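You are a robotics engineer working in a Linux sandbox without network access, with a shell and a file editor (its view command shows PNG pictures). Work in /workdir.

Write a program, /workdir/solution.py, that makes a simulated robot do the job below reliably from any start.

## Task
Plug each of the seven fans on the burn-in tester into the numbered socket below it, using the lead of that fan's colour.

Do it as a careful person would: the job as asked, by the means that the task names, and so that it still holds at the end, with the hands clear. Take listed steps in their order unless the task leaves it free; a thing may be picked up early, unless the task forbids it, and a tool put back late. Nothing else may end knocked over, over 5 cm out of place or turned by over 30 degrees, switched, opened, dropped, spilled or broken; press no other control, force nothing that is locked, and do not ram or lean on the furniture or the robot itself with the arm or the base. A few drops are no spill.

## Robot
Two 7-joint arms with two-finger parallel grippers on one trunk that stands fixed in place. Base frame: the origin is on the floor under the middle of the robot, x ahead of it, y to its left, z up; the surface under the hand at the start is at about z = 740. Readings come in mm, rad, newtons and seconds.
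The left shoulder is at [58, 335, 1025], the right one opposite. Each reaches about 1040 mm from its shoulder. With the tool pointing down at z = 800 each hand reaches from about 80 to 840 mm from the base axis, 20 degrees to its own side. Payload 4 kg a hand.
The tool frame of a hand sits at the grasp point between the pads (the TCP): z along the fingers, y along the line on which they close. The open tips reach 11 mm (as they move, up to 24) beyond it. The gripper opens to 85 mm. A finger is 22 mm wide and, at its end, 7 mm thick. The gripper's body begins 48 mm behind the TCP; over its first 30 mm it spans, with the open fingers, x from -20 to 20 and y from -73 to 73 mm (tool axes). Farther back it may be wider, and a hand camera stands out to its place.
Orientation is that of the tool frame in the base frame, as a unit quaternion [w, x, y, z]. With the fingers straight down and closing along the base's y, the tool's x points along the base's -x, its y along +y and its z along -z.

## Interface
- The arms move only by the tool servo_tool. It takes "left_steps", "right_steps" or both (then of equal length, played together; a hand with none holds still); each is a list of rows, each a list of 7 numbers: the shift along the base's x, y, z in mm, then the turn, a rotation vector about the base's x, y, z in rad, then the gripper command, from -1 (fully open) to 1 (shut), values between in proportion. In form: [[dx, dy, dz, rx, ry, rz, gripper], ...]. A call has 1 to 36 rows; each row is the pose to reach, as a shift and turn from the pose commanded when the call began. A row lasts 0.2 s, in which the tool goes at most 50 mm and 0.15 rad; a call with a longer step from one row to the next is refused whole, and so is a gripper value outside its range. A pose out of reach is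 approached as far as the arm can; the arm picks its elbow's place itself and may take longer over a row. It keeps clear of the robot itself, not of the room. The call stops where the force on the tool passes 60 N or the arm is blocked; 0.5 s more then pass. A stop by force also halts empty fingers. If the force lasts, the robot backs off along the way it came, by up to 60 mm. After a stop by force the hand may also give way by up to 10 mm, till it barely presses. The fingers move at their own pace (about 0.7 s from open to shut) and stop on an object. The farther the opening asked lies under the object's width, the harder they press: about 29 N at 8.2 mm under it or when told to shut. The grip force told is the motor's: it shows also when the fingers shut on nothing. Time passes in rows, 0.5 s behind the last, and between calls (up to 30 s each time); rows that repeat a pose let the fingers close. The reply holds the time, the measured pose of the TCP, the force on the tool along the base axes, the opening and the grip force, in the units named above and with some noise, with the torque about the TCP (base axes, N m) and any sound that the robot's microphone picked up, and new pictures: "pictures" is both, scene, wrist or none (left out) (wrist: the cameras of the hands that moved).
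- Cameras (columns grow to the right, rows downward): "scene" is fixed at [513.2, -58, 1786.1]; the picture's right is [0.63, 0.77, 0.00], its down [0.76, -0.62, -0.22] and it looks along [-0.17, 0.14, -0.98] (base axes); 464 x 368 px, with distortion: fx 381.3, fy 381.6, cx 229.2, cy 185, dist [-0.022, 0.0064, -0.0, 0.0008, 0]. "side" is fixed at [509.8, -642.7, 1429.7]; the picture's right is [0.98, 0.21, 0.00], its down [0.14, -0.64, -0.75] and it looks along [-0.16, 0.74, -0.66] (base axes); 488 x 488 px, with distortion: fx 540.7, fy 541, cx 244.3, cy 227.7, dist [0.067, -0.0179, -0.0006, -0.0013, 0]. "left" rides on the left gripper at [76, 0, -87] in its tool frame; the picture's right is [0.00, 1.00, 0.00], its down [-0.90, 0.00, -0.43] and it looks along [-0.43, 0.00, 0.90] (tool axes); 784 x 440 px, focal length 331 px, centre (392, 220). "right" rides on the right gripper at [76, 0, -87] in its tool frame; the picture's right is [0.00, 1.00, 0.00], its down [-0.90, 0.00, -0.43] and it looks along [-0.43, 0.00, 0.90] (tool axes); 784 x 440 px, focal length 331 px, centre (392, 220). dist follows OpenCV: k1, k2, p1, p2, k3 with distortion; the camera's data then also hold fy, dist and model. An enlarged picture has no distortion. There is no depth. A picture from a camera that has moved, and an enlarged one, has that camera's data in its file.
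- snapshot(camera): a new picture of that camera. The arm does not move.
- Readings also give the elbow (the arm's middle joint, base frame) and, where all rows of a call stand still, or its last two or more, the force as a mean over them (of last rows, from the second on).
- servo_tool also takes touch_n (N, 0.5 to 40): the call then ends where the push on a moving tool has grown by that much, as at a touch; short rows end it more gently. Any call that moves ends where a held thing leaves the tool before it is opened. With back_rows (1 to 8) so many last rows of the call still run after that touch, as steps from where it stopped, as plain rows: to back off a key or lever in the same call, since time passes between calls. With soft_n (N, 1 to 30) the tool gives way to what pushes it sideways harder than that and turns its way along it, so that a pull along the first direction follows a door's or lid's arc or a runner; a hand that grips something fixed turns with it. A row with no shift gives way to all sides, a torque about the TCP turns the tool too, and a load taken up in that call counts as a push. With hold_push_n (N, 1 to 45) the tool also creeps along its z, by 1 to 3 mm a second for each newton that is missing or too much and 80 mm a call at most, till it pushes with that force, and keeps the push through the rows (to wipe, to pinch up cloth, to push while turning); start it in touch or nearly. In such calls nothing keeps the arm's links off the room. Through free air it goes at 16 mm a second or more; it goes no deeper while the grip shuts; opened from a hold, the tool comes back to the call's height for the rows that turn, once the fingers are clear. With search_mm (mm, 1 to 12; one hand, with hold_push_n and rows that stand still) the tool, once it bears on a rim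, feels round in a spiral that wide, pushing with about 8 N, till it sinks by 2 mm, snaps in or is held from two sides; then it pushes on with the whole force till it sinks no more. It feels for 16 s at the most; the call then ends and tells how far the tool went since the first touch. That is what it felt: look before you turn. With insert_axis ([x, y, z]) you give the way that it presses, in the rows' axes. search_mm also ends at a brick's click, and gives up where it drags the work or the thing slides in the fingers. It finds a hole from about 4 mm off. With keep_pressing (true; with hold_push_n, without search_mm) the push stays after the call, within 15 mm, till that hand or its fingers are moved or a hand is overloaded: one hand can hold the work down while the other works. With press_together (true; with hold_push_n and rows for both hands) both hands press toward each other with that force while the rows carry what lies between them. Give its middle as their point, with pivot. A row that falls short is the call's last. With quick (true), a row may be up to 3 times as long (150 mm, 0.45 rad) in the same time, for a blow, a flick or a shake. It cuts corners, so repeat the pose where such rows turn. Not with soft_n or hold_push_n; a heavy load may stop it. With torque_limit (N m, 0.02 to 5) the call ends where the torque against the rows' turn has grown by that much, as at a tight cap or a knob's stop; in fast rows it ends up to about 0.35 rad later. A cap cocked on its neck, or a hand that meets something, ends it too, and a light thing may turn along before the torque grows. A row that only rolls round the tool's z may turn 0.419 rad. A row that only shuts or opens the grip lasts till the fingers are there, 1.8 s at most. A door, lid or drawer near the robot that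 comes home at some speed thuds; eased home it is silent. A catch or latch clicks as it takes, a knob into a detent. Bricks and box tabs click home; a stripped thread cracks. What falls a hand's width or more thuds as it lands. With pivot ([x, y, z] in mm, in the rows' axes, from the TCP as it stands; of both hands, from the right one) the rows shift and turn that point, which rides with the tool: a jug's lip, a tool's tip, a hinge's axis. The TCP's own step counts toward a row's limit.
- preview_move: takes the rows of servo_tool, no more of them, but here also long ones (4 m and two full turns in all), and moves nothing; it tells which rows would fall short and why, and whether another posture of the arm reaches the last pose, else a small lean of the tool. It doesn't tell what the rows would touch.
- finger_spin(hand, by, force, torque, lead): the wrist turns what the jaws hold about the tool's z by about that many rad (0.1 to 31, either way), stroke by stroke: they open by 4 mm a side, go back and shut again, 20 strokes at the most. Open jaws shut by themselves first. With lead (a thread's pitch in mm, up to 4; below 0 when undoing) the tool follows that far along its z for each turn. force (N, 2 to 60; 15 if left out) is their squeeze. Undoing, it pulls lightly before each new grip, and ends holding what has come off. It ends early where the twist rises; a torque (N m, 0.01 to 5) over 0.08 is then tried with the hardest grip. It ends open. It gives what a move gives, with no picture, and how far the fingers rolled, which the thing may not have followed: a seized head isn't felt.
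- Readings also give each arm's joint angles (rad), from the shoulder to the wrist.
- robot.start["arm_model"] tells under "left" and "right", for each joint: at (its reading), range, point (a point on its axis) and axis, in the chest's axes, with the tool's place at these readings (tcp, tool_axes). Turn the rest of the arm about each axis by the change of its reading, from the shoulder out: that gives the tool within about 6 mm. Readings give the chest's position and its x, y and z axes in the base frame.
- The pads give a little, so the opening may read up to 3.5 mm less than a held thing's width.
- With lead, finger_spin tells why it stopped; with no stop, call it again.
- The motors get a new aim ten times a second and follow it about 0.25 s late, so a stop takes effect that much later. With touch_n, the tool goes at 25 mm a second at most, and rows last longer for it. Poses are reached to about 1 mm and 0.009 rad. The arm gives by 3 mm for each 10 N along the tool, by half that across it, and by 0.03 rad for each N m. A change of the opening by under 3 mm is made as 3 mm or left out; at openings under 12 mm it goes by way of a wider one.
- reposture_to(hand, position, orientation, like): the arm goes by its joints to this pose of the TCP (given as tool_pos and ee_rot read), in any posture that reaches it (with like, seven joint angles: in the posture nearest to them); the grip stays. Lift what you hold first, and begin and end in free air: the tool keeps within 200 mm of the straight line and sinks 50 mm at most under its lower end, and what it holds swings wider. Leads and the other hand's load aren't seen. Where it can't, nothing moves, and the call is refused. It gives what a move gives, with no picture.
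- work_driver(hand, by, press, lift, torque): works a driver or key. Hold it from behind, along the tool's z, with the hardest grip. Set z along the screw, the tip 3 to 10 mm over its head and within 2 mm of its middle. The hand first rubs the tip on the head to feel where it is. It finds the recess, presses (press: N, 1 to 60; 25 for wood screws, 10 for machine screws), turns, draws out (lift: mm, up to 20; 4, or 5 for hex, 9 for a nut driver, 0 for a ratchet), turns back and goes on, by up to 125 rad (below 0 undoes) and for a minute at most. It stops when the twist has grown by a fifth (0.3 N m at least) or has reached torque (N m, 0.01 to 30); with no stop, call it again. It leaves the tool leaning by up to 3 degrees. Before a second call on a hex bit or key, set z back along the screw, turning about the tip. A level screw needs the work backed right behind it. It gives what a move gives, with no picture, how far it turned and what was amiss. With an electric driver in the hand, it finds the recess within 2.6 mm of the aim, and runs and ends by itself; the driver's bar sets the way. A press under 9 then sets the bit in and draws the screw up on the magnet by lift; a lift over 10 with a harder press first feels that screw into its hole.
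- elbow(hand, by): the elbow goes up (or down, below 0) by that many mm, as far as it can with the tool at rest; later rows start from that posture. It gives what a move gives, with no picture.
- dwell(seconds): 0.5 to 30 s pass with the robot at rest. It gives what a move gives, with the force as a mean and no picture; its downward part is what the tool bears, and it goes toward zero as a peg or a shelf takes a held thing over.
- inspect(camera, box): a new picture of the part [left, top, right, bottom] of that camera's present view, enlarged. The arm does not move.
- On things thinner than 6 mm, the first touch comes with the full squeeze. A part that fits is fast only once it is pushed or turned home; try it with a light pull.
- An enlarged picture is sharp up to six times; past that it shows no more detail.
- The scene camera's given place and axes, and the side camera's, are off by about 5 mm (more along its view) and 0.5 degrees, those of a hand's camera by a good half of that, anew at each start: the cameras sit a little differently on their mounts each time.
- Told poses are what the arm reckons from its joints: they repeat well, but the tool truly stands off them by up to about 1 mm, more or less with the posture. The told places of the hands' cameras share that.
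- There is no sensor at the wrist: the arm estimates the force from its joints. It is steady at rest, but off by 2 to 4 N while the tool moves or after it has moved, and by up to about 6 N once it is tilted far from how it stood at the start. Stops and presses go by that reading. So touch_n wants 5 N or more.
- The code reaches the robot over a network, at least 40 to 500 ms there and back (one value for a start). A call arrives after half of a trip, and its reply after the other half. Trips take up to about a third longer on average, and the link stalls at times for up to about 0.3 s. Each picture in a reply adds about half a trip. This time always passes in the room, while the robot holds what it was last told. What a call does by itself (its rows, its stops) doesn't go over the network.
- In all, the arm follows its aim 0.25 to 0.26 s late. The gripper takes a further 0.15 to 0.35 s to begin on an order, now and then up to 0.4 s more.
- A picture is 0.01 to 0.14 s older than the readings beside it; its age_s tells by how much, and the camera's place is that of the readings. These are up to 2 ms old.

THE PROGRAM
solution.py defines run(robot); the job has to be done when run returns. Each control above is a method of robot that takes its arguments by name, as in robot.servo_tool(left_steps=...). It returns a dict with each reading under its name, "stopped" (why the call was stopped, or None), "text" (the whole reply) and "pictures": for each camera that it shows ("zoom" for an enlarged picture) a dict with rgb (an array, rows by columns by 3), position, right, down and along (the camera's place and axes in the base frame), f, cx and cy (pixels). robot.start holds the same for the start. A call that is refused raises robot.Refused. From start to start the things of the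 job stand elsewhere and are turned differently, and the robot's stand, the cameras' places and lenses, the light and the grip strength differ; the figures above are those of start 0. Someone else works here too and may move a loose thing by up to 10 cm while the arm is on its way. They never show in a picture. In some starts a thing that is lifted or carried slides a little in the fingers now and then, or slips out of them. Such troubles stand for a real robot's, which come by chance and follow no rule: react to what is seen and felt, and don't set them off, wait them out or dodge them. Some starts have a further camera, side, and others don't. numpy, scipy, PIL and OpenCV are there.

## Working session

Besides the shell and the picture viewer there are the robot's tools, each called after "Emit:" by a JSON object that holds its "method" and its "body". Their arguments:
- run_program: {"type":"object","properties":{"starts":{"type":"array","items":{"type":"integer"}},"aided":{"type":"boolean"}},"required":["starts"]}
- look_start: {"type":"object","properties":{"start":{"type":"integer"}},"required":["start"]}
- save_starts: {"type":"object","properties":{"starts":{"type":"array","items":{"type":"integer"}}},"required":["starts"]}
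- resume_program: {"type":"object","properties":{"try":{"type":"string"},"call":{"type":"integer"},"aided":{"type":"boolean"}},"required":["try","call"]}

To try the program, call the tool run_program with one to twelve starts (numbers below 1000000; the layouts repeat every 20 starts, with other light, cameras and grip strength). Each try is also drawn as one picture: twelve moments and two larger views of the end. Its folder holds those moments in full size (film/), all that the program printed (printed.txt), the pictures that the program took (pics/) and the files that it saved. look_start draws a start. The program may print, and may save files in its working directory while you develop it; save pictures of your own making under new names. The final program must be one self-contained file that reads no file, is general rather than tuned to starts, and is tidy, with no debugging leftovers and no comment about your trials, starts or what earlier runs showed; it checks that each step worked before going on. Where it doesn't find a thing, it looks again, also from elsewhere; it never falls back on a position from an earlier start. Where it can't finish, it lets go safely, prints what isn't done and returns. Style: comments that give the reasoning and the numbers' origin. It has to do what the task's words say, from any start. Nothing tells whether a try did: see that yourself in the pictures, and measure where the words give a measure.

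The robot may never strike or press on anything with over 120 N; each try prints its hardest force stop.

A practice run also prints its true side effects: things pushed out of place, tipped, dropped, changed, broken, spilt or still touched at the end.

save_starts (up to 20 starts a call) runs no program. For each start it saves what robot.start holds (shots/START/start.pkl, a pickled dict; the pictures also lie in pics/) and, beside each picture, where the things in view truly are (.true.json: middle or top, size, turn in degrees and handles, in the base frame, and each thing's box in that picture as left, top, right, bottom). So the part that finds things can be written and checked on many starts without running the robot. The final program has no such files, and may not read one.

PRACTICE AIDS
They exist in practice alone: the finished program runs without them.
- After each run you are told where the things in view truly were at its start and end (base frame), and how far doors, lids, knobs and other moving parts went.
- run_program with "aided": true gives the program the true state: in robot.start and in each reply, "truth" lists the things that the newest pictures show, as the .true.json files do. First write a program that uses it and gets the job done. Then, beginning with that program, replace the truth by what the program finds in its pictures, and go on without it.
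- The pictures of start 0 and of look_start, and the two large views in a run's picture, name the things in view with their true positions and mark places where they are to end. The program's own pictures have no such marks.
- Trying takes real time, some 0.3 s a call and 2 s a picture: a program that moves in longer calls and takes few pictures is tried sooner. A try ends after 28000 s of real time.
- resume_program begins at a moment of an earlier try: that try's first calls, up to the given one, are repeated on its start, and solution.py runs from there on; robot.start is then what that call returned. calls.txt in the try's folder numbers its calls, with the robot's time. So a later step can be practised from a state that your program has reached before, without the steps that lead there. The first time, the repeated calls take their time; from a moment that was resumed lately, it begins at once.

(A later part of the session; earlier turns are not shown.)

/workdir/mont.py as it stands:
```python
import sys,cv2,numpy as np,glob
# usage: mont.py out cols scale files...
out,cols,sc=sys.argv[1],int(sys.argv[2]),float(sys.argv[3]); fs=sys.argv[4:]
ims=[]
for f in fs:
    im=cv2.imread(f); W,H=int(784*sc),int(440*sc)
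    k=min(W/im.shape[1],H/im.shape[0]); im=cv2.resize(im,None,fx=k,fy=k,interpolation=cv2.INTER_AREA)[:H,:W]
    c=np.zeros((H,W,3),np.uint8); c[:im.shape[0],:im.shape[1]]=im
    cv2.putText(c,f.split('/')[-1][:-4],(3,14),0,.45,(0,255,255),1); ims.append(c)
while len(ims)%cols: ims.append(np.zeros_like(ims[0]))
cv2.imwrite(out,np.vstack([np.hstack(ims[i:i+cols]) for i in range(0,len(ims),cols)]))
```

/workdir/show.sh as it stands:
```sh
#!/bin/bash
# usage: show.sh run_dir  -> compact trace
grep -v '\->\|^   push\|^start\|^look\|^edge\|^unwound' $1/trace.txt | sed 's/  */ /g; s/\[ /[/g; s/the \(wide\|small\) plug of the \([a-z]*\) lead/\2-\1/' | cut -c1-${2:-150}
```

```bash
cd /workdir; ./show.sh runs/018_start0
```

```text
calib [0.59 2.88 3.93 -0.01 -0. 0. ] [486.01 48.07 740.65] -0.05 26
calib [0.63 1.25 -7.63 0.01 -0. 0. ] [483.75 50.81 741.06] 0.07 26
['pink', 'blue', 'yellow', 'green', 'purple', 'white', 'orange']
===== pink-small MOVE left 65.4
grip [-47.22 256.22 4.21 0.13 -0. 0. ] [-2.98 -0.38 21.29] [0.13 -0. 0. ] 21.5 True 13.2
hover 1.0 [-47.3 255.93 4.33 0.12 0.01 -0. ]
shut 12.4 [0.44 -0.14 -0.19] [0. -0.2 -0.3]
lay [-60. 200. 4.15 0. 0.01 -0. ]
===== pink-wide left 98.5
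grip [-51.3 293.38 4.62 0.31 0. -0.01] [-1.99 -0.33 21.13] [0.31 -0. -0.01] 26.0 True 17.09
hover 1.0 [-51.4 293.48 4.78 0.31 0.01 0.01]
shut 16.8 [-0.02 0.54 0.84] [-0.1 -1. 0.3]
held 1.0 [0. -0.9 0.16 0. -0.01 -0. ] [-45.01 -0.74 -0.32 0. 0. -0. ]
rest True [0.07 0.42 0.44 -0. -0. -0. ] [-1.1 0.6 -0.8]
===== blue-wide left 127.7
grip [-47.14 165.15 4.52 0.21 0. -0.01] [-4.93 -0.86 21.12] [0.21 -0. -0.01] 22.0 True 1.58
hover 1.0 [-46.8 164.97 4.55 0.21 0.01 -0.01]
shut 17.2 [0.59 0.23 0.36] [-1. 0.7 0.6]
held 1.0 [-0.09 -1.09 -0.44 0. 0. 0. ] [-45.57 -0.5 0. -0.01 0. -0. ]
rest True [0.04 -0.02 -0.26 -0. 0. 0. ] [0.1 1.8 -0.5]
===== yellow-wide left 155.9
grip [-50.43 77.82 4.54 -0.04 0.01 -0.01] [-1.99 0.24 21.1 ] [-0.04 -0. -0.01] 26.0 True 13.34
hover 1.0 [-50.33 77.81 4.58 -0.04 0.01 0. ]
shut 17.2 [-0.45 -0.04 0.09] [0.1 1.3 -0.5]
held 1.0 [-0.24 -1.08 -0.87 0.01 0.01 -0. ] [-46.09 0.43 -0.53 -0. -0. 0. ]
rest True [0.15 -0.04 -0.42 -0. -0. -0. ] [-2. -0.2 -0.9]
===== green-wide left 183.8
grip [-70.36 -1.96 4.47 0.11 0.02 0. ] [-1.98 -0.29 21.1 ] [0.11 -0. 0. ] 26.0 True 12.87
hover 1.0 [-70.42 -2.19 4.51 0.11 0.01 -0. ]
shut 16.8 [0.41 0.11 0.91] [-0.5 -0.3 0.3]
held 1.0 [0.18 -1.31 0.72 0. -0.02 -0. ] [-45.54 -0.09 -0.21 -0. 0. 0.01]
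rest True [-0.05 -0.35 0.62 -0. -0.01 0. ] [-4.5 -0.3 -0.6]
===== purple-wide right 218.7
grip [-100.24 -86.01 4.72 0.23 -0.01 -0.01] [-1.99 -0.29 20.92] [0.23 -0. -0.01] 26.0 True 13.52
hover 1.0 [-100.38 -86.15 4.99 0.23 0.01 -0. ]
shut 16.8 [0.99 0.26 0.79] [-0.7 0.2 -1.3]
held 1.0 [0.09 0.18 0.44 0. -0.02 0. ] [-45.26 0.38 1.19 0. 0. 0.01]
rest True [0.02 0.02 0.44 0. -0. 0.01] [-1.1 -0.1 0.8]
===== white-wide right 247.6
grip [-71.44 -164.46 4.74 0.05 -0. -0. ] [-2. -0.01 20.84] [0.05 0. -0. ] 26.0 True 1.53
hover 0.86 [-71.74 -164.52 5.12 0.06 0.03 -0.01]
shut 16.8 [0.1 -0.45 0.51] [0.6 1.3 -1.2]
held 0.59 [-0.07 0.57 0.3 -0. 0.01 0. ] [-44.49 0.06 0.05 -0. -0. -0. ]
rest True [-0.5 0.75 0.94 -0. -0. -0. ] [-1.5 -0.6 -0.9]
===== orange-wide right 276.2
grip [-62.26 -273.05 4.67 0.34 0. 0. ] [-1.85 -0.76 20.91] [0.34 -0. 0. ] 26.0 True 13.38
hover 1.0 [-62.27 -272.74 4.97 0.35 0.02 -0. ]
shut 16.8 [-0.22 -0.22 0.94] [0.5 -0.3 -1.2]
held 1.0 [0.04 0.24 0.21 0. -0.01 -0.01] [-44.75 -0.46 -0.75 0. -0. -0. ]
rest True [-0.12 0.27 0.2 -0.01 0.01 0. ] [-2.2 0.5 -1.5]
===== pink-small left 214.9
grip [-40.63 190.66 4.2 -0.34 -0. -0. ] [-2.81 1.05 21.33] [-0.34 -0. -0. ] 21.5 True 7.61
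hover 1.0 [-40.92 190.67 4.32 -0.34 0.01 -0. ]
shut 12.4 [0.65 -0.11 -0.08] [-0.6 -0.8 -0.3]
held 1.0 [-0. -0.91 0.17 0. -0.01 0. ] [-93.24 0.39 0.44 0. 0.01 0. ]
rest True [0.59 0.36 0.32 -0. 0. -0. ] [0.6 1.9 0.6]
===== blue-small left 336.9
grip [-33.54 127.57 4.09 -0.04 -0.01 -0.01] [-2.99 0.26 21.5 ] [-0.04 -0. -0.01] 17.5 True 3.05
hover 1.0 [-33.06 127.33 4.16 -0.06 0.01 0. ]
shut 12.4 [0.62 -0.39 0.05] [0.3 0. 0.3]
held 1.0 [0.06 -1.01 0.25 0.01 -0.01 -0.01] [-95.41 -0.31 -0.25 0. 0. 0. ]
rest True [0.52 0.25 0.3 0. 0. 0. ] [-2.1 0.9 -0.6]
===== yellow-small left 364.9
grip [-39.35 33.9 4.21 -0.3 -0. 0. ] [-2.87 0.86 21.31] [-0.3 -0. 0. ] 21.5 True 6.31
hover 1.0 [-39.55 33.3 4.21 -0.3 0. 0.01]
shut 12.4 [0.01 0.33 0.65] [0.4 -0.3 -0.6]
held 1.0 [-0.01 -1.19 -0.17 0. -0. -0. ] [-94.73 0.27 0.14 0. -0. 0.01]
rest True [0.33 0.11 0.11 -0. 0. -0. ] [-0.8 -0.1 -2.3]
===== green-small right 308.0
grip [-41.81 -49.15 4.07 -0.35 0. -0. ] [-2.8 1.08 21.48] [-0.35 -0. -0. ] 21.5 True 8.92
hover 1.0 [-41.73 -49.75 4.19 -0.36 0.01 0.01]
shut 12.4 [-0.6 0.23 -0.21] [0.2 0.1 -0.9]
held 1.0 [0.28 0.77 1.69 -0. -0.03 -0. ] [-95.55 -0.28 -0.79 -0. 0. -0. ]
rest True [0.52 0.59 1.21 0.01 0. 0. ] [-3.1 0.9 -0.1]
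===== purple-small right 426.8
grip [-55.88 -139.1 4.15 -0.57 0. -0. ] [-2.52 1.63 21.37] [-0.57 -0. -0. ] 21.5 True 14.39
hover 1.0 [-55.64 -139.69 4.34 -0.57 0.02 0. ]
shut 12.4 [-0.54 -0.26 0.32] [0.2 0.2 2.5]
held 1.0 [0.14 0.91 0.86 -0. -0.02 0. ] [-94.28 -0.5 -0.98 0. 0.01 0. ]
rest True [0.79 0.93 0.83 0. 0. 0. ] [-3.2 0.9 -1.5]
===== white-small right 454.9
grip [-46.04 -212.84 4.27 -0.44 0. 0. ] [-2.73 1.25 21.26] [-0.44 -0. 0. ] 21.5 True 10.06
hover 1.0 [-45.42 -213.68 4.59 -0.43 0.03 -0. ]
shut 12.4 [0.14 0.26 -0.18] [0.4 -0.7 -1.6]
held 0.61 [0.02 0.42 0.93 -0.01 0. 0. ] [-94.89 0.45 0.17 0. -0. -0. ]
rest True [0.27 0.04 0.81 0. 0. -0. ] [-2.4 0.4 1.4]
===== orange-small right 483.5
grip [-41.54 -302.64 4.26 -0.41 0. -0.01] [-2.64 1.46 21.46] [-0.41 -0. -0.01] 21.5 True 7.33
hover 1.0 [-41.67 -303.18 4.47 -0.41 0.01 -0. ]
shut 12.4 [-0.12 -0.64 0.69] [-0.8 -0.6 -1.7]
held 1.0 [0.12 0.11 1.04 0. -0.01 -0. ] [-94.28 -0.38 0.02 -0.01 -0. -0. ]
rest True [0.23 0.03 0.8 -0. -0. -0. ] [-3.1 -0.2 1.2]
END [] 514.1
```

View /workdir/runs/018_start0/film.png

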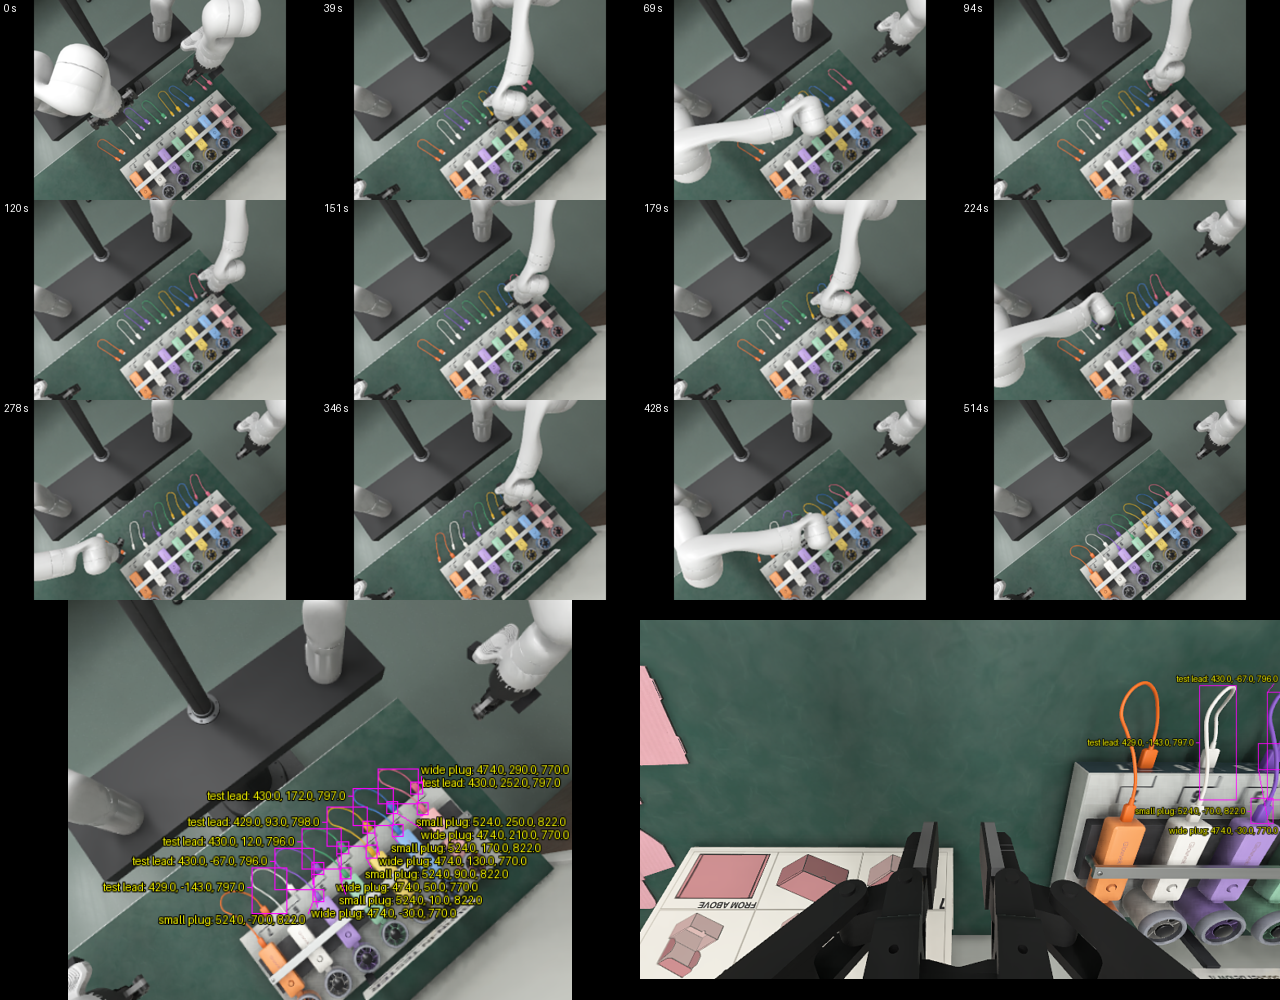

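```bash
cd /workdir && grep '^   push' runs/018_start0/trace.txt | sed 's/  */ /g; s/\[ /[/g' | awk '{printf "%s:%s/%s%s ", $2, substr($3,2), substr($6,2), ($NF=="snap"?" snap\n":"")}'; cp solution.py best_018.py
```

```text
9:4.9/-8.2 12:6.2/ 15:7.1/ 18:11.9/ snap
 9:4./-7.5 12:5.7/ 15:6.5/ 18:10.8/ snap
 9:4.9/-7.7 12:6.4/ 15:7.1/ 18:11.6/ snap
 9:5.9/ 12:7.1/ 15:7.6/ 18:10.2/ 21:12.7/ snap
 9:5.1/ 12:6.4/ 15:7.5/ 18:12.2/ snap
 9:4.9/ 12:6.8/ 15:7.4/ 18:11.6/ snap
 9:5.5/ 12:6.5/ 15:7.5/ 18:12./ snap
 9:3.3/-9.2 12:4.8/-10.8 15:6.2/ 18:9.6/ snap
 9:4.3/-8.3 12:5.6/ 15:6.6/ 18:10.3/ snap
 9:4.1/-8. 12:5.7/ 15:6.4/ 18:9.8/ snap
 9:4.9/ 12:6./ 15:6.4/ 18:10.3/ snap
 9:5.3/ 12:6.3/ 15:7.4/ 18:11./ snap
 9:4.1/-9.9 12:5.4/ 15:6.3/ 18:9.5/ snap
 9:4.5/ 12:5.8/ 15:9.9/ snap
 
```

Emit:
{"method": "run_program", "body": {"starts": [1,2,4,6,9,16]}}

```text
start 1: the program ran to its end; ended at 577 s after 335 calls; force stops 0; side effects: none; picture: runs/019_start1/film.png
truly, at the start (base frame, mm): test lead middle [295.0, 238.0, 743.0]; wide plug middle [375.0, 239.0, 744.0], turned -106.0 degrees; small plug middle [360.0, 193.0, 745.0], turned -108.0 degrees; test lead middle [356.0, 188.0, 742.0]; wide plug middle [434.0, 202.0, 744.0], turned -95.0 degrees; small plug middle [430.0, 162.0, 744.0], turned -94.0 degrees; test lead middle [321.0, 61.0, 742.0]; wide plug middle [395.0, 88.0, 744.0], turned -84.0 degrees; small plug middle [399.0, 48.0, 744.0], turned -84.0 degrees; test lead middle [363.0, -26.0, 742.0]; wide plug middle [438.0, -3.0, 744.0], turned -88.0 degrees; small plug middle [439.0, -43.0, 744.0], turned -88.0 degrees; test lead middle [306.0, -105.0, 742.0]; wide plug middle [381.0, -80.0, 744.0], turned -86.0 degrees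; small plug middle [384.0, -119.0, 744.0], turned -86.0 degrees; test lead middle [351.0, -175.0, 742.0]
truly, at the end (base frame, mm): test lead middle [430.0, 203.0, 798.0]; wide plug middle [474.0, 240.0, 770.0], turned -90.0 degrees; small plug middle [524.0, 200.0, 822.0], turned -90.0 degrees; test lead middle [430.0, 122.0, 795.0]; wide plug middle [474.0, 160.0, 770.0], turned -90.0 degrees; small plug middle [524.0, 120.0, 822.0], turned -90.0 degrees; test lead middle [429.0, 42.0, 797.0]; wide plug middle [474.0, 80.0, 770.0], turned -90.0 degrees; small plug middle [524.0, 40.0, 822.0], turned -90.0 degrees; test lead middle [430.0, -38.0, 797.0]; wide plug middle [474.0, 0.0, 770.0], turned -90.0 degrees; small plug middle [524.0, -40.0, 822.0], turned -90.0 degrees; test lead middle [429.0, -117.0, 797.0]; wide plug middle [474.0, -80.0, 770.0], turned -90.0 degrees; small plug middle [524.0, -120.0, 822.0], turned -90.0 degrees; test lead middle [488.0, -166.0, 804.0]
Trouble with the small plug of the white lead: it was not where it had been seen.
Trouble with the small plug of the white lead: it was not seen on the table.
Trouble with the small plug of the white lead: the right hand did not get to [-239. -231.   66.].
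Trouble with the small plug of the white lead: it was not seen on the table.
Trouble with the small plug of the white lead: it was not where it had been seen.
Trouble with the small plug of the white lead: the right hand did not get to [-239. -326.   66.].

start 2: the program ran to its end; ended at 663 s after 375 calls; force stops 0; side effects: none; picture: runs/019_start2/film.png
truly, at the start (base frame, mm): test lead middle [493.0, 320.0, 742.0]; wide plug middle [572.0, 328.0, 744.0], turned -100.0 degrees; small plug middle [565.0, 288.0, 744.0], turned -100.0 degrees; test lead middle [498.0, 198.0, 742.0]; wide plug middle [574.0, 216.0, 744.0], turned -92.0 degrees; small plug middle [573.0, 176.0, 744.0], turned -92.0 degrees; test lead middle [527.0, 119.0, 742.0]; wide plug middle [603.0, 144.0, 744.0], turned -87.0 degrees; small plug middle [605.0, 104.0, 744.0], turned -87.0 degrees; test lead middle [511.0, 66.0, 742.0]; wide plug middle [590.0, 66.0, 744.0], turned -105.0 degrees; small plug middle [580.0, 27.0, 744.0], turned -105.0 degrees; test lead middle [450.0, -63.0, 742.0]; wide plug middle [525.0, -38.0, 744.0], turned -86.0 degrees; small plug middle [527.0, -78.0, 744.0], turned -86.0 degrees; test lead middle [511.0, -108.0, 742.0]
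truly, at the end (base frame, mm): test lead middle [580.0, 252.0, 797.0]; wide plug middle [623.0, 290.0, 770.0], turned -91.0 degrees; small plug middle [674.0, 250.0, 822.0], turned -90.0 degrees; test lead middle [580.0, 172.0, 798.0]; wide plug middle [624.0, 210.0, 770.0], turned -90.0 degrees; small plug middle [674.0, 170.0, 822.0], turned -90.0 degrees; test lead middle [579.0, 92.0, 797.0]; wide plug middle [624.0, 130.0, 770.0], turned -90.0 degrees; small plug middle [674.0, 90.0, 822.0], turned -90.0 degrees; test lead middle [580.0, 12.0, 797.0]; wide plug middle [624.0, 50.0, 770.0], turned -90.0 degrees; small plug middle [674.0, 10.0, 822.0], turned -90.0 degrees; test lead middle [579.0, -67.0, 796.0]; wide plug middle [624.0, -30.0, 770.0], turned -90.0 degrees; small plug middle [674.0, -70.0, 822.0], turned -90.0 degrees; test lead middle [629.0, -81.0, 811.0]
Trouble with the small plug of the purple lead: something held it back.
Trouble with the small plug of the white lead: it was not where it had been seen.
Trouble with the small plug of the white lead: the right hand did not get to [  -6. -197.   66.].
Trouble with the small plug of the white lead: the right hand did not get to [  -6. -197.   68.].
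Trouble with the small plug of the white lead: the right hand did not get to [  -5. -192.   66.].
Trouble with the small plug of the white lead: the right hand did not get to [  -6. -193.   66.].
Trouble with the small plug of the white lead: the right hand did not get to [  -5. -190.   66.].

start 4: the program ran to its end; ended at 787 s after 427 calls; force stops 0; side effects: none; picture: runs/019_start4/film.png
truly, at the start (base frame, mm): test lead middle [322.0, 401.0, 742.0]; wide plug middle [401.0, 396.0, 744.0], turned -109.0 degrees; small plug middle [387.0, 358.0, 744.0], turned -109.0 degrees; test lead middle [283.0, 247.0, 742.0]; wide plug middle [361.0, 261.0, 744.0], turned -95.0 degrees; small plug middle [357.0, 221.0, 744.0], turned -95.0 degrees; test lead middle [319.0, 170.0, 742.0]; wide plug middle [397.0, 185.0, 744.0], turned -93.0 degrees; small plug middle [394.0, 146.0, 744.0], turned -93.0 degrees; test lead middle [317.0, 50.0, 742.0]; wide plug middle [377.0, 95.0, 744.0], turned -60.0 degrees; small plug middle [397.0, 60.0, 744.0], turned -60.0 degrees; test lead middle [290.0, -5.0, 743.0]; wide plug middle [363.0, 14.0, 744.0], turned -85.0 degrees; small plug middle [366.0, -26.0, 744.0], turned -85.0 degrees; test lead middle [222.0, -41.0, 742.0]
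truly, at the end (base frame, mm): test lead middle [380.0, 302.0, 798.0]; wide plug middle [424.0, 340.0, 770.0], turned -90.0 degrees; small plug middle [474.0, 300.0, 822.0], turned -90.0 degrees; test lead middle [380.0, 222.0, 797.0]; wide plug middle [424.0, 260.0, 770.0], turned -90.0 degrees; small plug middle [474.0, 220.0, 822.0], turned -90.0 degrees; test lead middle [381.0, 140.0, 821.0]; wide plug middle [407.0, 162.0, 755.0], turned -87.0 degrees; small plug middle [474.0, 140.0, 822.0], turned -90.0 degrees; test lead middle [377.0, 72.0, 799.0]; wide plug middle [424.0, 100.0, 770.0], turned -90.0 degrees; small plug middle [474.0, 60.0, 822.0], turned -90.0 degrees; test lead middle [377.0, -10.0, 797.0]; wide plug middle [424.0, 20.0, 770.0], turned -90.0 degrees; small plug middle [474.0, -20.0, 822.0], turned -90.0 degrees; test lead middle [380.0, -98.0, 798.0]
Trouble with the wide plug of the yellow lead: the fingers shut to 0.0 mm.
Trouble with the wide plug of the yellow lead: the fingers shut to 0.0 mm.
Trouble with the wide plug of the yellow lead: the fingers shut to 0.0 mm.
Trouble with the wide plug of the yellow lead: the fingers shut to 0.0 mm.
Trouble with the wide plug of the yellow lead: the fingers shut to 0.0 mm.
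Trouble with the wide plug of the yellow lead: the fingers shut to 0.0 mm.
Trouble with the small plug of the yellow lead: the fingers shut to 0.0 mm.
Trouble with the small plug of the yellow lead: the fingers shut to 0.0 mm.
Trouble with the small plug of the white lead: something held it back.
Trouble with the small plug of the yellow lead: the fingers shut to 1.2 mm.

start 6: the program ran to its end; ended at 748 s after 402 calls; force stops 0; side effects: none; picture: runs/019_start6/film.png
truly, at the start (base frame, mm): test lead middle [331.0, 259.0, 742.0]; wide plug middle [405.0, 288.0, 744.0], turned -84.0 degrees; small plug middle [409.0, 249.0, 744.0], turned -84.0 degrees; test lead middle [357.0, 167.0, 742.0]; wide plug middle [426.0, 206.0, 744.0], turned -76.0 degrees; small plug middle [436.0, 167.0, 744.0], turned -76.0 degrees; test lead middle [423.0, 102.0, 742.0]; wide plug middle [494.0, 138.0, 744.0], turned -78.0 degrees; small plug middle [502.0, 99.0, 744.0], turned -78.0 degrees; test lead middle [354.0, 43.0, 743.0]; wide plug middle [430.0, 63.0, 744.0], turned -91.0 degrees; small plug middle [430.0, 22.0, 745.0], turned -91.0 degrees; test lead middle [425.0, 26.0, 742.0]; wide plug middle [501.0, 47.0, 744.0], turned -89.0 degrees; small plug middle [501.0, 7.0, 744.0], turned -89.0 degrees; test lead middle [396.0, -166.0, 742.0]
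truly, at the end (base frame, mm): test lead middle [480.0, 252.0, 796.0]; wide plug middle [524.0, 290.0, 770.0], turned -90.0 degrees; small plug middle [574.0, 250.0, 822.0], turned -90.0 degrees; test lead middle [480.0, 172.0, 796.0]; wide plug middle [524.0, 210.0, 770.0], turned -90.0 degrees; small plug middle [574.0, 170.0, 822.0], turned -90.0 degrees; test lead middle [479.0, 92.0, 797.0]; wide plug middle [524.0, 130.0, 770.0], turned -90.0 degrees; small plug middle [574.0, 90.0, 822.0], turned -90.0 degrees; test lead middle [478.0, 20.0, 802.0]; wide plug middle [524.0, 50.0, 770.0], turned -90.0 degrees; small plug middle [574.0, 10.0, 822.0], turned -90.0 degrees; test lead middle [469.0, -16.0, 791.0]; wide plug middle [524.0, -30.0, 769.0], turned -90.0 degrees; small plug middle [493.0, -76.0, 751.0], turned -163.0 degrees; test lead middle [480.0, -147.0, 799.0]
Trouble with the small plug of the pink lead: the fingers shut to 0.0 mm.
Trouble with the small plug of the pink lead: the fingers shut to 0.3 mm.
Trouble with the wide plug of the yellow lead: the fingers shut to 0.3 mm.
Trouble with the wide plug of the yellow lead: the fingers shut to 0.8 mm.
Trouble with the wide plug of the yellow lead: the fingers shut to 1.6 mm.
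Trouble with the wide plug of the yellow lead: the fingers shut to 0.0 mm.
Trouble with the small plug of the purple lead: it was not where it had been seen.
Trouble with the small plug of the purple lead: it was not where it had been seen.
Trouble with the small plug of the purple lead: it was not where it had been seen.
Trouble with the small plug of the purple lead: it was not where it had been seen.
Trouble with the small plug of the purple lead: it was not where it had been seen.
Trouble with the small plug of the purple lead: it was not where it had been seen.

start 9: the program ran to its end; ended at 603 s after 334 calls; force stops 0; side effects: none; picture: runs/019_start9/film.png
truly, at the start (base frame, mm): test lead middle [379.0, 298.0, 742.0]; wide plug middle [445.0, 345.0, 744.0], turned -69.0 degrees; small plug middle [455.0, 305.0, 744.0], turned -69.0 degrees; test lead middle [348.0, 245.0, 743.0]; wide plug middle [426.0, 241.0, 745.0], turned -108.0 degrees; small plug middle [415.0, 207.0, 744.0], turned -104.0 degrees; test lead middle [442.0, 200.0, 742.0]; wide plug middle [495.0, 262.0, 744.0], turned -81.0 degrees; small plug middle [501.0, 222.0, 744.0], turned -81.0 degrees; test lead middle [394.0, 79.0, 742.0]; wide plug middle [471.0, 96.0, 744.0], turned -93.0 degrees; small plug middle [469.0, 56.0, 744.0], turned -93.0 degrees; test lead middle [421.0, -2.0, 742.0]; wide plug middle [499.0, 13.0, 744.0], turned -94.0 degrees; small plug middle [496.0, -27.0, 744.0], turned -93.0 degrees; test lead middle [355.0, -73.0, 742.0]
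truly, at the end (base frame, mm): test lead middle [480.0, 302.0, 797.0]; wide plug middle [524.0, 340.0, 770.0], turned -90.0 degrees; small plug middle [574.0, 300.0, 822.0], turned -90.0 degrees; test lead middle [479.0, 225.0, 798.0]; wide plug middle [524.0, 260.0, 770.0], turned -90.0 degrees; small plug middle [574.0, 220.0, 822.0], turned -90.0 degrees; test lead middle [498.0, 122.0, 796.0]; wide plug middle [524.0, 180.0, 770.0], turned -90.0 degrees; small plug middle [574.0, 140.0, 822.0], turned -90.0 degrees; test lead middle [480.0, 62.0, 796.0]; wide plug middle [524.0, 100.0, 770.0], turned -90.0 degrees; small plug middle [574.0, 60.0, 822.0], turned -90.0 degrees; test lead middle [480.0, -18.0, 793.0]; wide plug middle [524.0, 20.0, 769.0], turned -90.0 degrees; small plug middle [574.0, -20.0, 822.0], turned -90.0 degrees; test lead middle [480.0, -98.0, 796.0]

start 16: the program ran to its end; ended at 514 s after 304 calls; force stops 0; side effects: none; picture: runs/019_start16/film.png
truly, at the start (base frame, mm): test lead middle [325.0, 387.0, 742.0]; wide plug middle [394.0, 426.0, 744.0], turned -75.0 degrees; small plug middle [404.0, 387.0, 744.0], turned -75.0 degrees; test lead middle [279.0, 305.0, 742.0]; wide plug middle [357.0, 316.0, 744.0], turned -97.0 degrees; small plug middle [352.0, 277.0, 744.0], turned -97.0 degrees; test lead middle [316.0, 175.0, 742.0]; wide plug middle [369.0, 226.0, 744.0], turned -68.0 degrees; small plug middle [397.0, 195.0, 744.0], turned -64.0 degrees; test lead middle [314.0, 151.0, 745.0]; wide plug middle [395.0, 143.0, 745.0], turned -110.0 degrees; small plug middle [377.0, 107.0, 744.0], turned -109.0 degrees; test lead middle [309.0, 65.0, 742.0]; wide plug middle [388.0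, 67.0, 744.0], turned -103.0 degrees; small plug middle [379.0, 28.0, 744.0], turned -103.0 degrees; test lead middle [301.0, -38.0, 742.0]
truly, at the end (base frame, mm): test lead middle [380.0, 352.0, 797.0]; wide plug middle [424.0, 390.0, 770.0], turned -90.0 degrees; small plug middle [474.0, 350.0, 822.0], turned -90.0 degrees; test lead middle [380.0, 272.0, 797.0]; wide plug middle [424.0, 310.0, 770.0], turned -90.0 degrees; small plug middle [474.0, 270.0, 822.0], turned -90.0 degrees; test lead middle [379.0, 192.0, 797.0]; wide plug middle [424.0, 230.0, 770.0], turned -90.0 degrees; small plug middle [474.0, 190.0, 822.0], turned -90.0 degrees; test lead middle [380.0, 112.0, 797.0]; wide plug middle [424.0, 150.0, 770.0], turned -90.0 degrees; small plug middle [474.0, 110.0, 822.0], turned -90.0 degrees; test lead middle [379.0, 32.0, 797.0]; wide plug middle [424.0, 70.0, 770.0], turned -90.0 degrees; small plug middle [474.0, 30.0, 822.0], turned -90.0 degrees; test lead middle [380.0, -48.0, 796.0]
```

```bash
cd /workdir; cat > sum.sh <<'EOF'
#!/bin/bash
for d in $(ls -d runs/$1_* | sort -t t -k3 -n); do echo "## $d  moves $(grep -c MOVE $d/trace.txt) picks $(grep -c ===== $d/trace.txt) looks $(grep -c '^look' $d/trace.txt)"; grep 'TROUBLE\|^END\|JOINTS\|touched\|let go\|CHECK' $d/trace.txt | sed 's/  */ /g; s/\[ /[/g; s/the \(wide\|small\) plug of the \([a-z]*\) lead/\2-\1/g' | cut -c1-170 | uniq -c | head -${2:-14}; done
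EOF
chmod +x sum.sh; ./sum.sh 019
```

```text
## runs/019_start1  moves 1 picks 19 looks 30
      1 TROUBLE white-small it was not where it had been seen None
      1 TROUBLE white-small it was not seen on the table None
      1  JOINTS right [247.1 -230.5 821.9] [-0.45 0.85 -1.49 2.53 -1.98 -0.96 -0.36]
      1 TROUBLE white-small the right hand did not get to [-239. -231. 66.] None
      1 TROUBLE white-small it was not seen on the table None
      1 TROUBLE white-small it was not where it had been seen None
      1  JOINTS right [248.7 -323.8 857.5] [-1.06 0.66 -1.61 2.53 -2.23 -0.89 0.28]
      1  JOINTS right [250.8 -324.3 854.8] [-1.06 0.53 -1.49 2.53 -2.3 -0.76 0.43]
      1 TROUBLE white-small the right hand did not get to [-239. -326. 66.] None
      1 END ['white-small'] 576.7
## runs/019_start2  moves 3 picks 25 looks 21
      1 TROUBLE purple-small something held it back stopped in row 2 (right hand): the force on the tool changed by as much as was asked; the commanded pose now lies on the row's
      1 TROUBLE white-small it was not where it had been seen None
      1 TROUBLE white-small the right hand did not get to [-6. -197. 66.] stopped in row 3 (right hand): the force on the tool changed by as much as was asked; the commanded pose
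      1 TROUBLE white-small the right hand did not get to [-6. -197. 68.] stopped in row 3 (right hand): the force on the tool changed by as much as was asked; the commanded pose
      1 TROUBLE white-small the right hand did not get to [-5. -192. 66.] stopped in row 3 (right hand): the force on the tool changed by as much as was asked; the commanded pose
      1 TROUBLE white-small the right hand did not get to [-6. -193. 66.] stopped in row 3 (right hand): the force on the tool changed by as much as was asked; the commanded pose
      1 TROUBLE white-small the right hand did not get to [-5. -190. 66.] stopped in row 3 (right hand): the force on the tool changed by as much as was asked; the commanded pose
      1 END ['white-small'] 662.9
## runs/019_start4  moves 3 picks 27 looks 24
      1 touched [0.2 -0.07 2.84] [-1.09 -2.2 1.2 ]
      1 TROUBLE yellow-wide the fingers shut to 0.0 mm None
      1 touched [0.13 -0.95 2.55] [-0.89 -1.2 -0.5 ]
      1 TROUBLE yellow-wide the fingers shut to 0.0 mm None
      1 touched [0.16 -0.14 2.62] [-3.19 -3.11 0.5 ]
      3 TROUBLE yellow-wide the fingers shut to 0.0 mm None
      1 TROUBLE yellow-wide the fingers shut to 0.0 mm stopped in row 3 (left hand): the held thing left the tool; the commanded pose is now the measured one
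      1 touched [0.49 -0.09 2.21] [-1.49 -1.61 1.1 ]
      2 TROUBLE yellow-small the fingers shut to 0.0 mm None
      1 TROUBLE white-small something held it back stopped in row 2 (right hand): the force on the tool changed by as much as was asked; the commanded pose now lies on the row's 
      1 TROUBLE yellow-small the fingers shut to 1.2 mm None
      1 END ['yellow-wide'] 787.0
## runs/019_start6  moves 4 picks 28 looks 25
      1  JOINTS left [449.6 430.2 1010.5] [-0.69 0.32 -0.59 1.66 -2.96 -1.23 0.07]
      1  JOINTS left [449.6 430.8 1010.1] [-0.7 0.32 -0.58 1.66 -2.97 -1.22 0.08]
      1  JOINTS left [443.7 239.1 782.1] [-0.34 0.66 -0.54 2.23 -2.43 -0.15 0.12]
      1  JOINTS left [442.6 237.5 769.1] [-0.27 0.68 -0.46 2.24 -2.41 -0.1 0.1 ]
      1  JOINTS left [442.7 237.6 769.3] [-0.27 0.68 -0.46 2.24 -2.41 -0.1 0.1 ]
      1 TROUBLE pink-small the fingers shut to 0.0 mm None
      1  JOINTS left [442.7 237.6 769.2] [-0.27 0.68 -0.46 2.24 -2.41 -0.1 0.1 ]
      1  JOINTS left [442.3 236.3 782.9] [-0.35 0.66 -0.55 2.24 -2.36 -0.13 0.12]
      1  JOINTS left [442.8 236.6 768.1] [-0.27 0.68 -0.46 2.24 -2.33 -0.09 0.09]
      1  JOINTS left [442.4 237.3 769.1] [-0.27 0.68 -0.46 2.25 -2.33 -0.09 0.09]
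      1 TROUBLE pink-small the fingers shut to 0.3 mm None
      1  JOINTS left [442.8 236.3 767.9] [-0.26 0.68 -0.45 2.25 -2.33 -0.09 0.09]
      1 TROUBLE yellow-wide the fingers shut to 0.3 mm None
      1 TROUBLE yellow-wide the fingers shut to 0.8 mm None
## runs/019_start9  moves 3 picks 17 looks 13
      1 END [] 603.1
## runs/019_start16  moves 1 picks 15 looks 11
      1 END [] 514.3
```

```bash
cd /workdir && cat > tr.sh <<'EOF'
#!/bin/bash
# usage: tr.sh run_dir pattern before after
grep -v '^   push\|^start\|JOINTS' $1/trace.txt | sed 's/  */ /g; s/\[ /[/g; s/the \(wide\|small\) plug of the \([a-z]*\) lead/\2-\1/' | awk '/^ ->/{printf " %s",$2; next}{printf "\n%s",substr($0,1,190)}' | grep -m${5:-1} -B$3 -A$4 "$2"
EOF
chmod +x tr.sh; ./tr.sh runs/019_start1 TROUBLE 4 3; echo; ./tr.sh runs/019_start2 'TROUBLE white' 4 4; echo;  ./tr.sh runs/019_start4 'TROUBLE' 6 6; echo; ./tr.sh runs/019_start6 'TROUBLE' 6 6
```

```text
rest True [0.03 0.36 -0.19 -0.01 0. -0. ] [-3.5 -1.9 -2. ]
===== white-small right 479.4
grip [-48.3 -214.51 4.26 -0.46 -0.01 0.01] [-2.75 1.22 21.35] [-0.46 -0. 0.01] 21.5 True 11.63
hover 0.0 [-48.3 -214.51 4.26 -0.46 -0.01 0.01] s039
TROUBLE white-small it was not where it had been seen None
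look right -55 -254.51 orS(-86,-30,-54,q0.95) s040
look right -30 -164.51  s041
look right -100 -214.51 orS(-86,-29,-55,q0.97) s042

rest True [0.93 0.07 0.23 -0.01 -0. -0. ] [-2.5 0.4 -0.2]
===== white-small right 573.2
grip [-15.64 -210.14 4.16 -0.44 -0. -0.01] [-16.3 7.85 23.64] [-0.44 0.3 -0.01] 17.5 False 7.4
hover 0.03 [-17.61 -210.73 4.1 -0.43 -0.01 -0.01] s047
TROUBLE white-small it was not where it had been seen None
look right -55 -250.14 whS(-7,0,-96,q0.79) orS(-40,-8,-17,q1.00) s048
===== white-small right 582.6
grip [-6.54 -199.92 4.21 -1.68 -0. -0.01] [0.53 2.91 21.46] [1.21 -0. 0.01] 23.5 False -19.33
TROUBLE white-small the right hand did not get to [-6. -197. 66.] stopped in row 3 (right hand): the force on the tool changed by as much as was asked; the commanded pose now lies on the row

look left -55 79.79 yeW(-39,5,-4,q1.00) grW(-58,-6,30,q0.83) piS(-39,-9,-17,q1.00) blS(-48,-15,-27,q0.97) yeS(-40,5,-4,q0.97) grS(-37,-1,30,q0.89) s011
===== yellow-wide left 172.8
grip [-38.69 85.01 4.52 -0.06 -0.01 -0.01] [-24.04 1.65 23.28] [-0.06 0.3 -0.01] 22.0 False -3.38
hover 0.99 [-39.29 85.43 4.57 -0.06 0. 0. ] s012
touched [0.2 -0.07 2.84] [-1.09 -2.2 1.2 ]
shut 0.0 [-0.41 0.72 3.84] [-1.49 -2.81 0.4 ]
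TROUBLE yellow-wide the fingers shut to 0.0 mm None
look left -55 45.01 yeW(-39,5,-3,q0.97) grW(-58,-7,30,q1.00) puW(-73,-7,5,q1.00) blS(-48,-15,-27,q0.99) yeS(-40,5,-3,q0.99) grS(-37,-0,30,q0.81) s013
===== yellow-wide left 189.9
grip [-38.69 85.25 4.51 -0.05 -0.01 0. ] [-24.06 1.17 23.24] [-0.05 0.3 0. ] 22.0 False -3.31
hover 0.99 [-39.12 85.6 4.61 -0.06 0. 0. ] s014
touched [0.13 -0.95 2.55] [-0.89 -1.2 -0.5 ]
shut 0.0 [-0.27 0.25 3.55] [-1.69 -2.41 -1.1 ]

rest True [0.25 0.03 0.5 0. -0. 0.01] [-3.7 -1.2 -0.7]
look left -55 158.16 blW(-110,-5,15,q1.00) yeW(-42,7,12,q1.00) piS(-77,-29,-51,q0.95) blS(-99,-4,14,q1.00) yeS(-32,8,12,q1.00) s006
===== pink-small MOVE left 108.7
grip [-77.12 171.27 4.25 -0.89 -0. -0.01] [-14.29 18.14 23.56] [-0.89 0.3 -0.01] 17.5 False -1.35
hover 1.0 [-77.48 171.33 4.49 -0.89 0.01 -0.01] s007
shut 0.0 [-0.31 -0.56 0.66] [1. -2.2 -1.1]
TROUBLE pink-small the fingers shut to 0.0 mm None
look left -55 131.27 blW(-110,-5,15,q1.00) yeW(-42,7,12,q0.99) grW(-105,11,-2,q0.81) piS(-79,-32,-55,q0.99) blS(-99,-3,14,q1.00) yeS(-32,8,12,q0.99) s008
look right -55 -42.97 yeW(-42,7,13,q0.99) grW(-105,13,-1,q1.00) puW(-35,77,0,q1.00) whW(-80,-4,26,q0.88) yeS(-32,9,13,q1.00) grS(-104,12,-1,q1.00) puS(-33,77,0,q1.00) s009
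===== pink-small MOVE left 130.3
grip [-79.39 168.27 4.29 -0.96 -0.01 -0. ] [-13.25 18.91 23.41] [-0.96 0.3 -0. ] 17.5 False -1.89
hover 1.0 [-79.32 168.84 4.55 -0.96 0.01 0.02] s010
shut 0.3 [0.33 0.94 0.3 ] [1.9 -0.8 3.3]
```

```bash
cd /workdir && python mont.py v/a.png 3 0.6 runs/019_start1/s039*.jpg runs/019_start1/s040*.jpg runs/019_start2/s047*.jpg runs/019_start2/s048*.jpg runs/019_start4/s011*.jpg runs/019_start6/s006*.jpg
```

```text
(no output)
```

View /workdir/v/a.png

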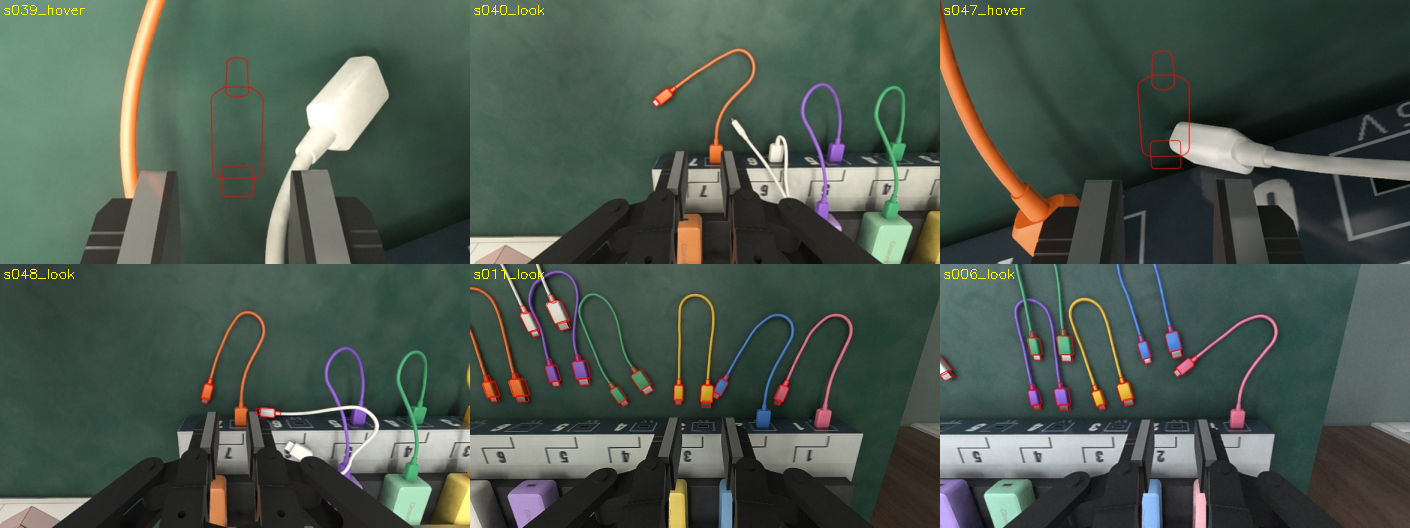

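```bash
cd /workdir && cat > drift.py <<'EOF'
import re,sys,glob
for d in sorted(glob.glob(f'/workdir/runs/{sys.argv[1]}')):
    seen={}; pend=None; cur=None
    for l in open(d+'/trace.txt'):
        if l.startswith('look'):
            for c,k,x,y,a in re.findall(r'(\w\w)([WS])\((-?\d+),(-?\d+),(-?\d+),',l):
                seen[c+k]=(int(x),int(y),int(a))
                if pend and pend[0]==c+k: print(d[-7:],pend[4],pend[1],'moved',pend[2],'| other',pend[3],'->',seen[c+k]); pend=None
        if l.startswith('====='):
            m=re.match(r'===== the (\w+) plug of the (\w\w)',l); cur=(m[2],m[1][0].upper(),'MOVE' in l)
        if cur and (l.startswith('rest True') and cur[1]=='W' or l.startswith('lay')):
            o=cur[0]+('S' if cur[1]=='W' else 'W')
            if l.startswith('lay') and cur[0]+'W' not in seen: continue
            pend=(o,cur[0]+cur[1],seen.get(cur[0]+cur[1]),seen.get(o),'seat' if l[0]=='r' else 'lay@'+l.split('[')[1].split()[0])
            if l[0]=='r': seen.pop(cur[0]+'W',None)
EOF
python drift.py '01[89]_*' | sort -k2,2 -k5.2,5n | cut -c1-100; ./tr.sh runs/019_start1 '= purple-small' 1 4;  ./tr.sh runs/019_start2 '= purple-small' 1 5 9 | tail -22
```

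```text
_start4 lay@-110. whS moved (-134, 60, 15) | other (-145, 59, 15) -> (-142, 55, 34)
_start9 lay@-110. whS moved (-102, 17, 6) | other (-108, 17, 7) -> (-108, 18, 9)
_start0 lay@-60. piS moved (-47, 56, 7) | other (-53, 56, 7) -> (-51, 53, 18)
_start1 lay@-60. blS moved (-55, 41, -5) | other (-53, 42, -5) -> (-52, 41, 0)
_start2 lay@-60. orS moved (-30, 21, 8) | other (-36, 21, 8) -> (-36, 21, 8)
_start2 lay@-60. whS moved (-48, 26, -1) | other (-49, 25, -1) -> (-48, 24, 5)
_start2 lay@-60. yeW moved (-33, 13, 3) | other (-29, 14, 4) -> (-38, 12, 9)
_start4 lay@-60. orS moved (-46, 63, 2) | other (-48, 61, 2) -> (-46, 60, 17)
_start4 lay@-60. piS moved (-48, 57, -19) | other (-35, 56, -19) -> (-35, 48, 12)
_start4 lay@-60. yeS moved (-40, 1, -11) | other (-37, -14, -19) -> (-38, -15, -15)
_start6 lay@-60. puS moved (-34, 76, -1) | other (-35, 76, 0) -> (-33, 75, 11)
_start9 lay@-60. yeS moved (-33, 82, 8) | other (-40, 81, 9) -> (-59, 50, 15)
start16 lay@-60. piS moved (-31, 38, 15) | other (-42, 36, 15) -> (-42, 36, 14)
_start2 lay@-65. piS moved (-70, 38, -9) | other (-64, 38, -9) -> (-61, 32, 12)
_start6 lay@-65. yeW moved (-40, 10, 12) | other (-33, 8, 12) -> (-37, 9, 8)
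_start1 lay@-90. whW moved (-56, -7, -9) | other (-62, -7, -10) -> (-65, -8, 0)
_start0 seat blW moved (-47, 5, 12) | other (-38, 6, 11) -> (-33, 8, -2)
_start0 seat grW moved (-70, -2, 6) | other (-65, -2, 6) -> (-42, -9, -21)
_start0 seat orW moved (-62, -33, 20) | other (-48, -30, 20) -> (-42, -23, -23)
_start0 seat piW moved (-51, 53, 18) | other (-58, 0, -9) -> (-41, -9, -19)
_start0 seat puW moved (-100, -6, 13) | other (-90, -5, 13) -> (-56, -19, -33)
_start0 seat whW moved (-71, -4, 3) | other (-68, -5, 4) -> (-46, -13, -25)
_start0 seat yeW moved (-50, -2, -2) | other (-51, -2, -3) -> (-40, -7, -17)
_start1 seat blW moved (-52, 41, 1) | other (-59, 3, -13) -> (-43, -8, -16)
_start1 seat grW moved (-48, -4, 2) | other (-46, -4, 1) -> (-37, -5, -14)
_start1 seat orW moved (-90, -21, -16) | other (-100, -19, -16) -> (-86, -29, -54)
_start1 seat piW moved (-111, -2, -16) | other (-126, -13, -21) -> (-112, -27, -65)
_start1 seat puW moved (-106, 0, 4) | other (-102, 0, 4) -> (-61, -23, -37)
_start1 seat whW moved (-90, 1, 2) | other (-65, -8, 0) -> (-48, -14, -27)
_start1 seat yeW moved (-91, 7, 5) | other (-86, 7, 4) -> (-45, -12, -22)
_start2 seat blW moved (-62, 6, -2) | other (-62, 6, -2) -> (-36, -6, -14)
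_start2 seat grW moved (-46, 15, -16) | other (-56, 16, -18) -> (-30, 4, -5)
_start2 seat orW moved (-36, 21, 8) | other (-58, 0, -2) -> (-40, -8, -16)
_start2 seat piW moved (-61, 32, 12) | other (-64, -1, -1) -> (-43, -10, -21)
_start2 seat puW moved (-111, -8, 4) | other (-107, -8, 4) -> (-74, -28, -45)
_start2 seat whW moved (-48, 24, 5) | other (-59, 1, -4) -> (-36, -8, -18)
_start2 seat yeW moved (-60, 0, 2) | other (-38, 12, 9) -> (-27, 10, 2)
_start4 seat blW moved (-75, 0, -5) | other (-78, 0, -5) -> (-48, -15, -27)
_start4 seat grW moved (-58, -6, 30) | other (-37, 0, 30) -> (-35, 5, 1)
_start4 seat orW moved (-46, 60, 17) | other (-57, 1, -11) -> (-41, -8, -18)
_start4 seat piW moved (-35, 48, 12) | other (-56, 1, -14) -> (-39, -9, -17)
_start4 seat puW moved (-73, -6, 6) | other (-69, -4, 7) -> (-58, -8, -24)
_start4 seat whW moved (-142, 55, 34) | other (-109, -1, -1) -> (-69, -24, -44)
_start6 seat blW moved (-109, -4, 13) | other (-99, -3, 14) -> (-64, -15, -25)
_start6 seat grW moved (-106, 13, -1) | other (-90, 1, 13) -> (-66, -19, -21)
_start6 seat orW moved (-50, -56, 12) | other (-40, -54, 12) -> (-36, -47, -28)
_start6 seat piW moved (-131, -2, 6) | other (-126, -2, 7) -> (-77, -29, -51)
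_start6 seat puW moved (-33, 75, 11) | other (-54, 1, -20) -> (-49, -4, -15)
_start6 seat whW moved (-80, -5, 25) | other (-62, 0, 26) -> (-35, -3, -13)
_start6 seat yeW moved (-64, 0, 1) | other (-37, 9, 8) -> (-29, 7, -1)
_start9 seat blW moved (-110, -19, -18) | other (-119, -13, -14) -> (-119, -13, -14)
_start9 seat grW moved (-65, -4, -3) | other (-66, -4, -3) -> (-47, -14, -25)
_start9 seat orW moved (-81, -25, 7) | other (-76, -24, 7) -> (-62, -26, -36)
_start9 seat piW moved (-91, 4, 21) | other (-79, 5, 21) -> (-37, -7, -16)
_start9 seat puW moved (-37, -6, -3) | other (-39, -6, -3) -> (-37, -6, -11)
_start9 seat whW moved (-108, 18, 9) | other (-109, 0, 0) -> (-68, -25, -44)
_start9 seat yeW moved (-59, 50, 15) | other (-57, 2, -25) -> (-31, 0, -20)
start16 seat blW moved (-80, 6, -7) | other (-83, 6, -7) -> (-47, -14, -25)
start16 seat grW moved (-41, -6, -23) | other (-58, -4, -20) -> (-46, -12, -22)
start16 seat orW moved (-45, -36, -27) | other (-62, -32, -27) -> (-59, -32, -35)
start16 seat piW moved (-42, 36, 14) | other (-58, 1, -5) -> (-40, -8, -18)
start16 seat puW moved (-48, -3, -13) | other (-56, -3, -13) -> (-44, -10, -21)
start16 seat whW moved (-60, -6, 1) | other (-58, -6, 1) -> (-44, -11, -20)
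start16 seat yeW moved (-67, -4, 22) | other (-38, 4, 25) -> (-26, 5, 1)
rest True [0.43 0.04 0.44 0. 0. -0. ] [-3.6 -0.79 2.1 ]
===== purple-small right 451.0
grip [-61.29 -141.95 4.18 -0.65 0. -0. ] [-2.35 1.87 21.37] [-0.65 -0. -0. ] 21.5 True 16.33
hover 1.0 [-61.63 -142.12 4.34 -0.65 0.01 0. ] s037
shut 12.4 [0.94 0.3 0.48] [0.6 -1. 1.2]
held 0.96 [0.07 -0.65 0.24 0.01 -0.01 0.01] [-94.33 0.34 -0.37 0. 0. 0. ] s038
rest True [0.52 0.18 0.3 -0. -0. 0. ] [-2.7 -0.3 -0.3]
===== purple-small right 520.6
grip [-73.72 -147.69 4.19 -0.79 -0. 0. ] [-2.13 2.11 21.34] [-0.79 -0. 0. ] 21.5 True 23.34
hover 1.0 [-73.67 -147.33 4.29 -0.8 0.01 0. ] s043
shut 12.8 [0.65 0.19 0.46] [1.6 0.5 1.6]
TROUBLE purple-small something held it back stopped in row 2 (right hand): the force on the tool changed by as much as was asked; the commanded pose now lies on the row's line, as far along 
lay [-55. -120. 4.15 0. 0.01 0.01]
look right -55 -187.69 puS(-38,-6,-17,q0.82) whS(-16,-10,-25,q0.64) orS(-39,-8,-17,q1.00) s044
===== purple-small right 546.2
grip [-37.75 -126.19 4.18 -0.3 -0. -0.01] [-2.76 1.22 21.58] [-0.3 -0. -0.01] 21.5 True 6.35
hover 0.89 [-37.65 -126.1 4.27 -0.3 0.02 0.01] s045
shut 12.8 [0.15 0.23 0.46] [1.2 -0.1 0.3]
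held 0.88 [0.08 0.28 -0.1 -0. -0.01 -0.01] [-94.27 0.89 -1. -0. -0. -0. ] s046
rest True [0.93 0.07 0.23 -0.01 -0. -0. ] [-2.5 0.4 -0.2]
```

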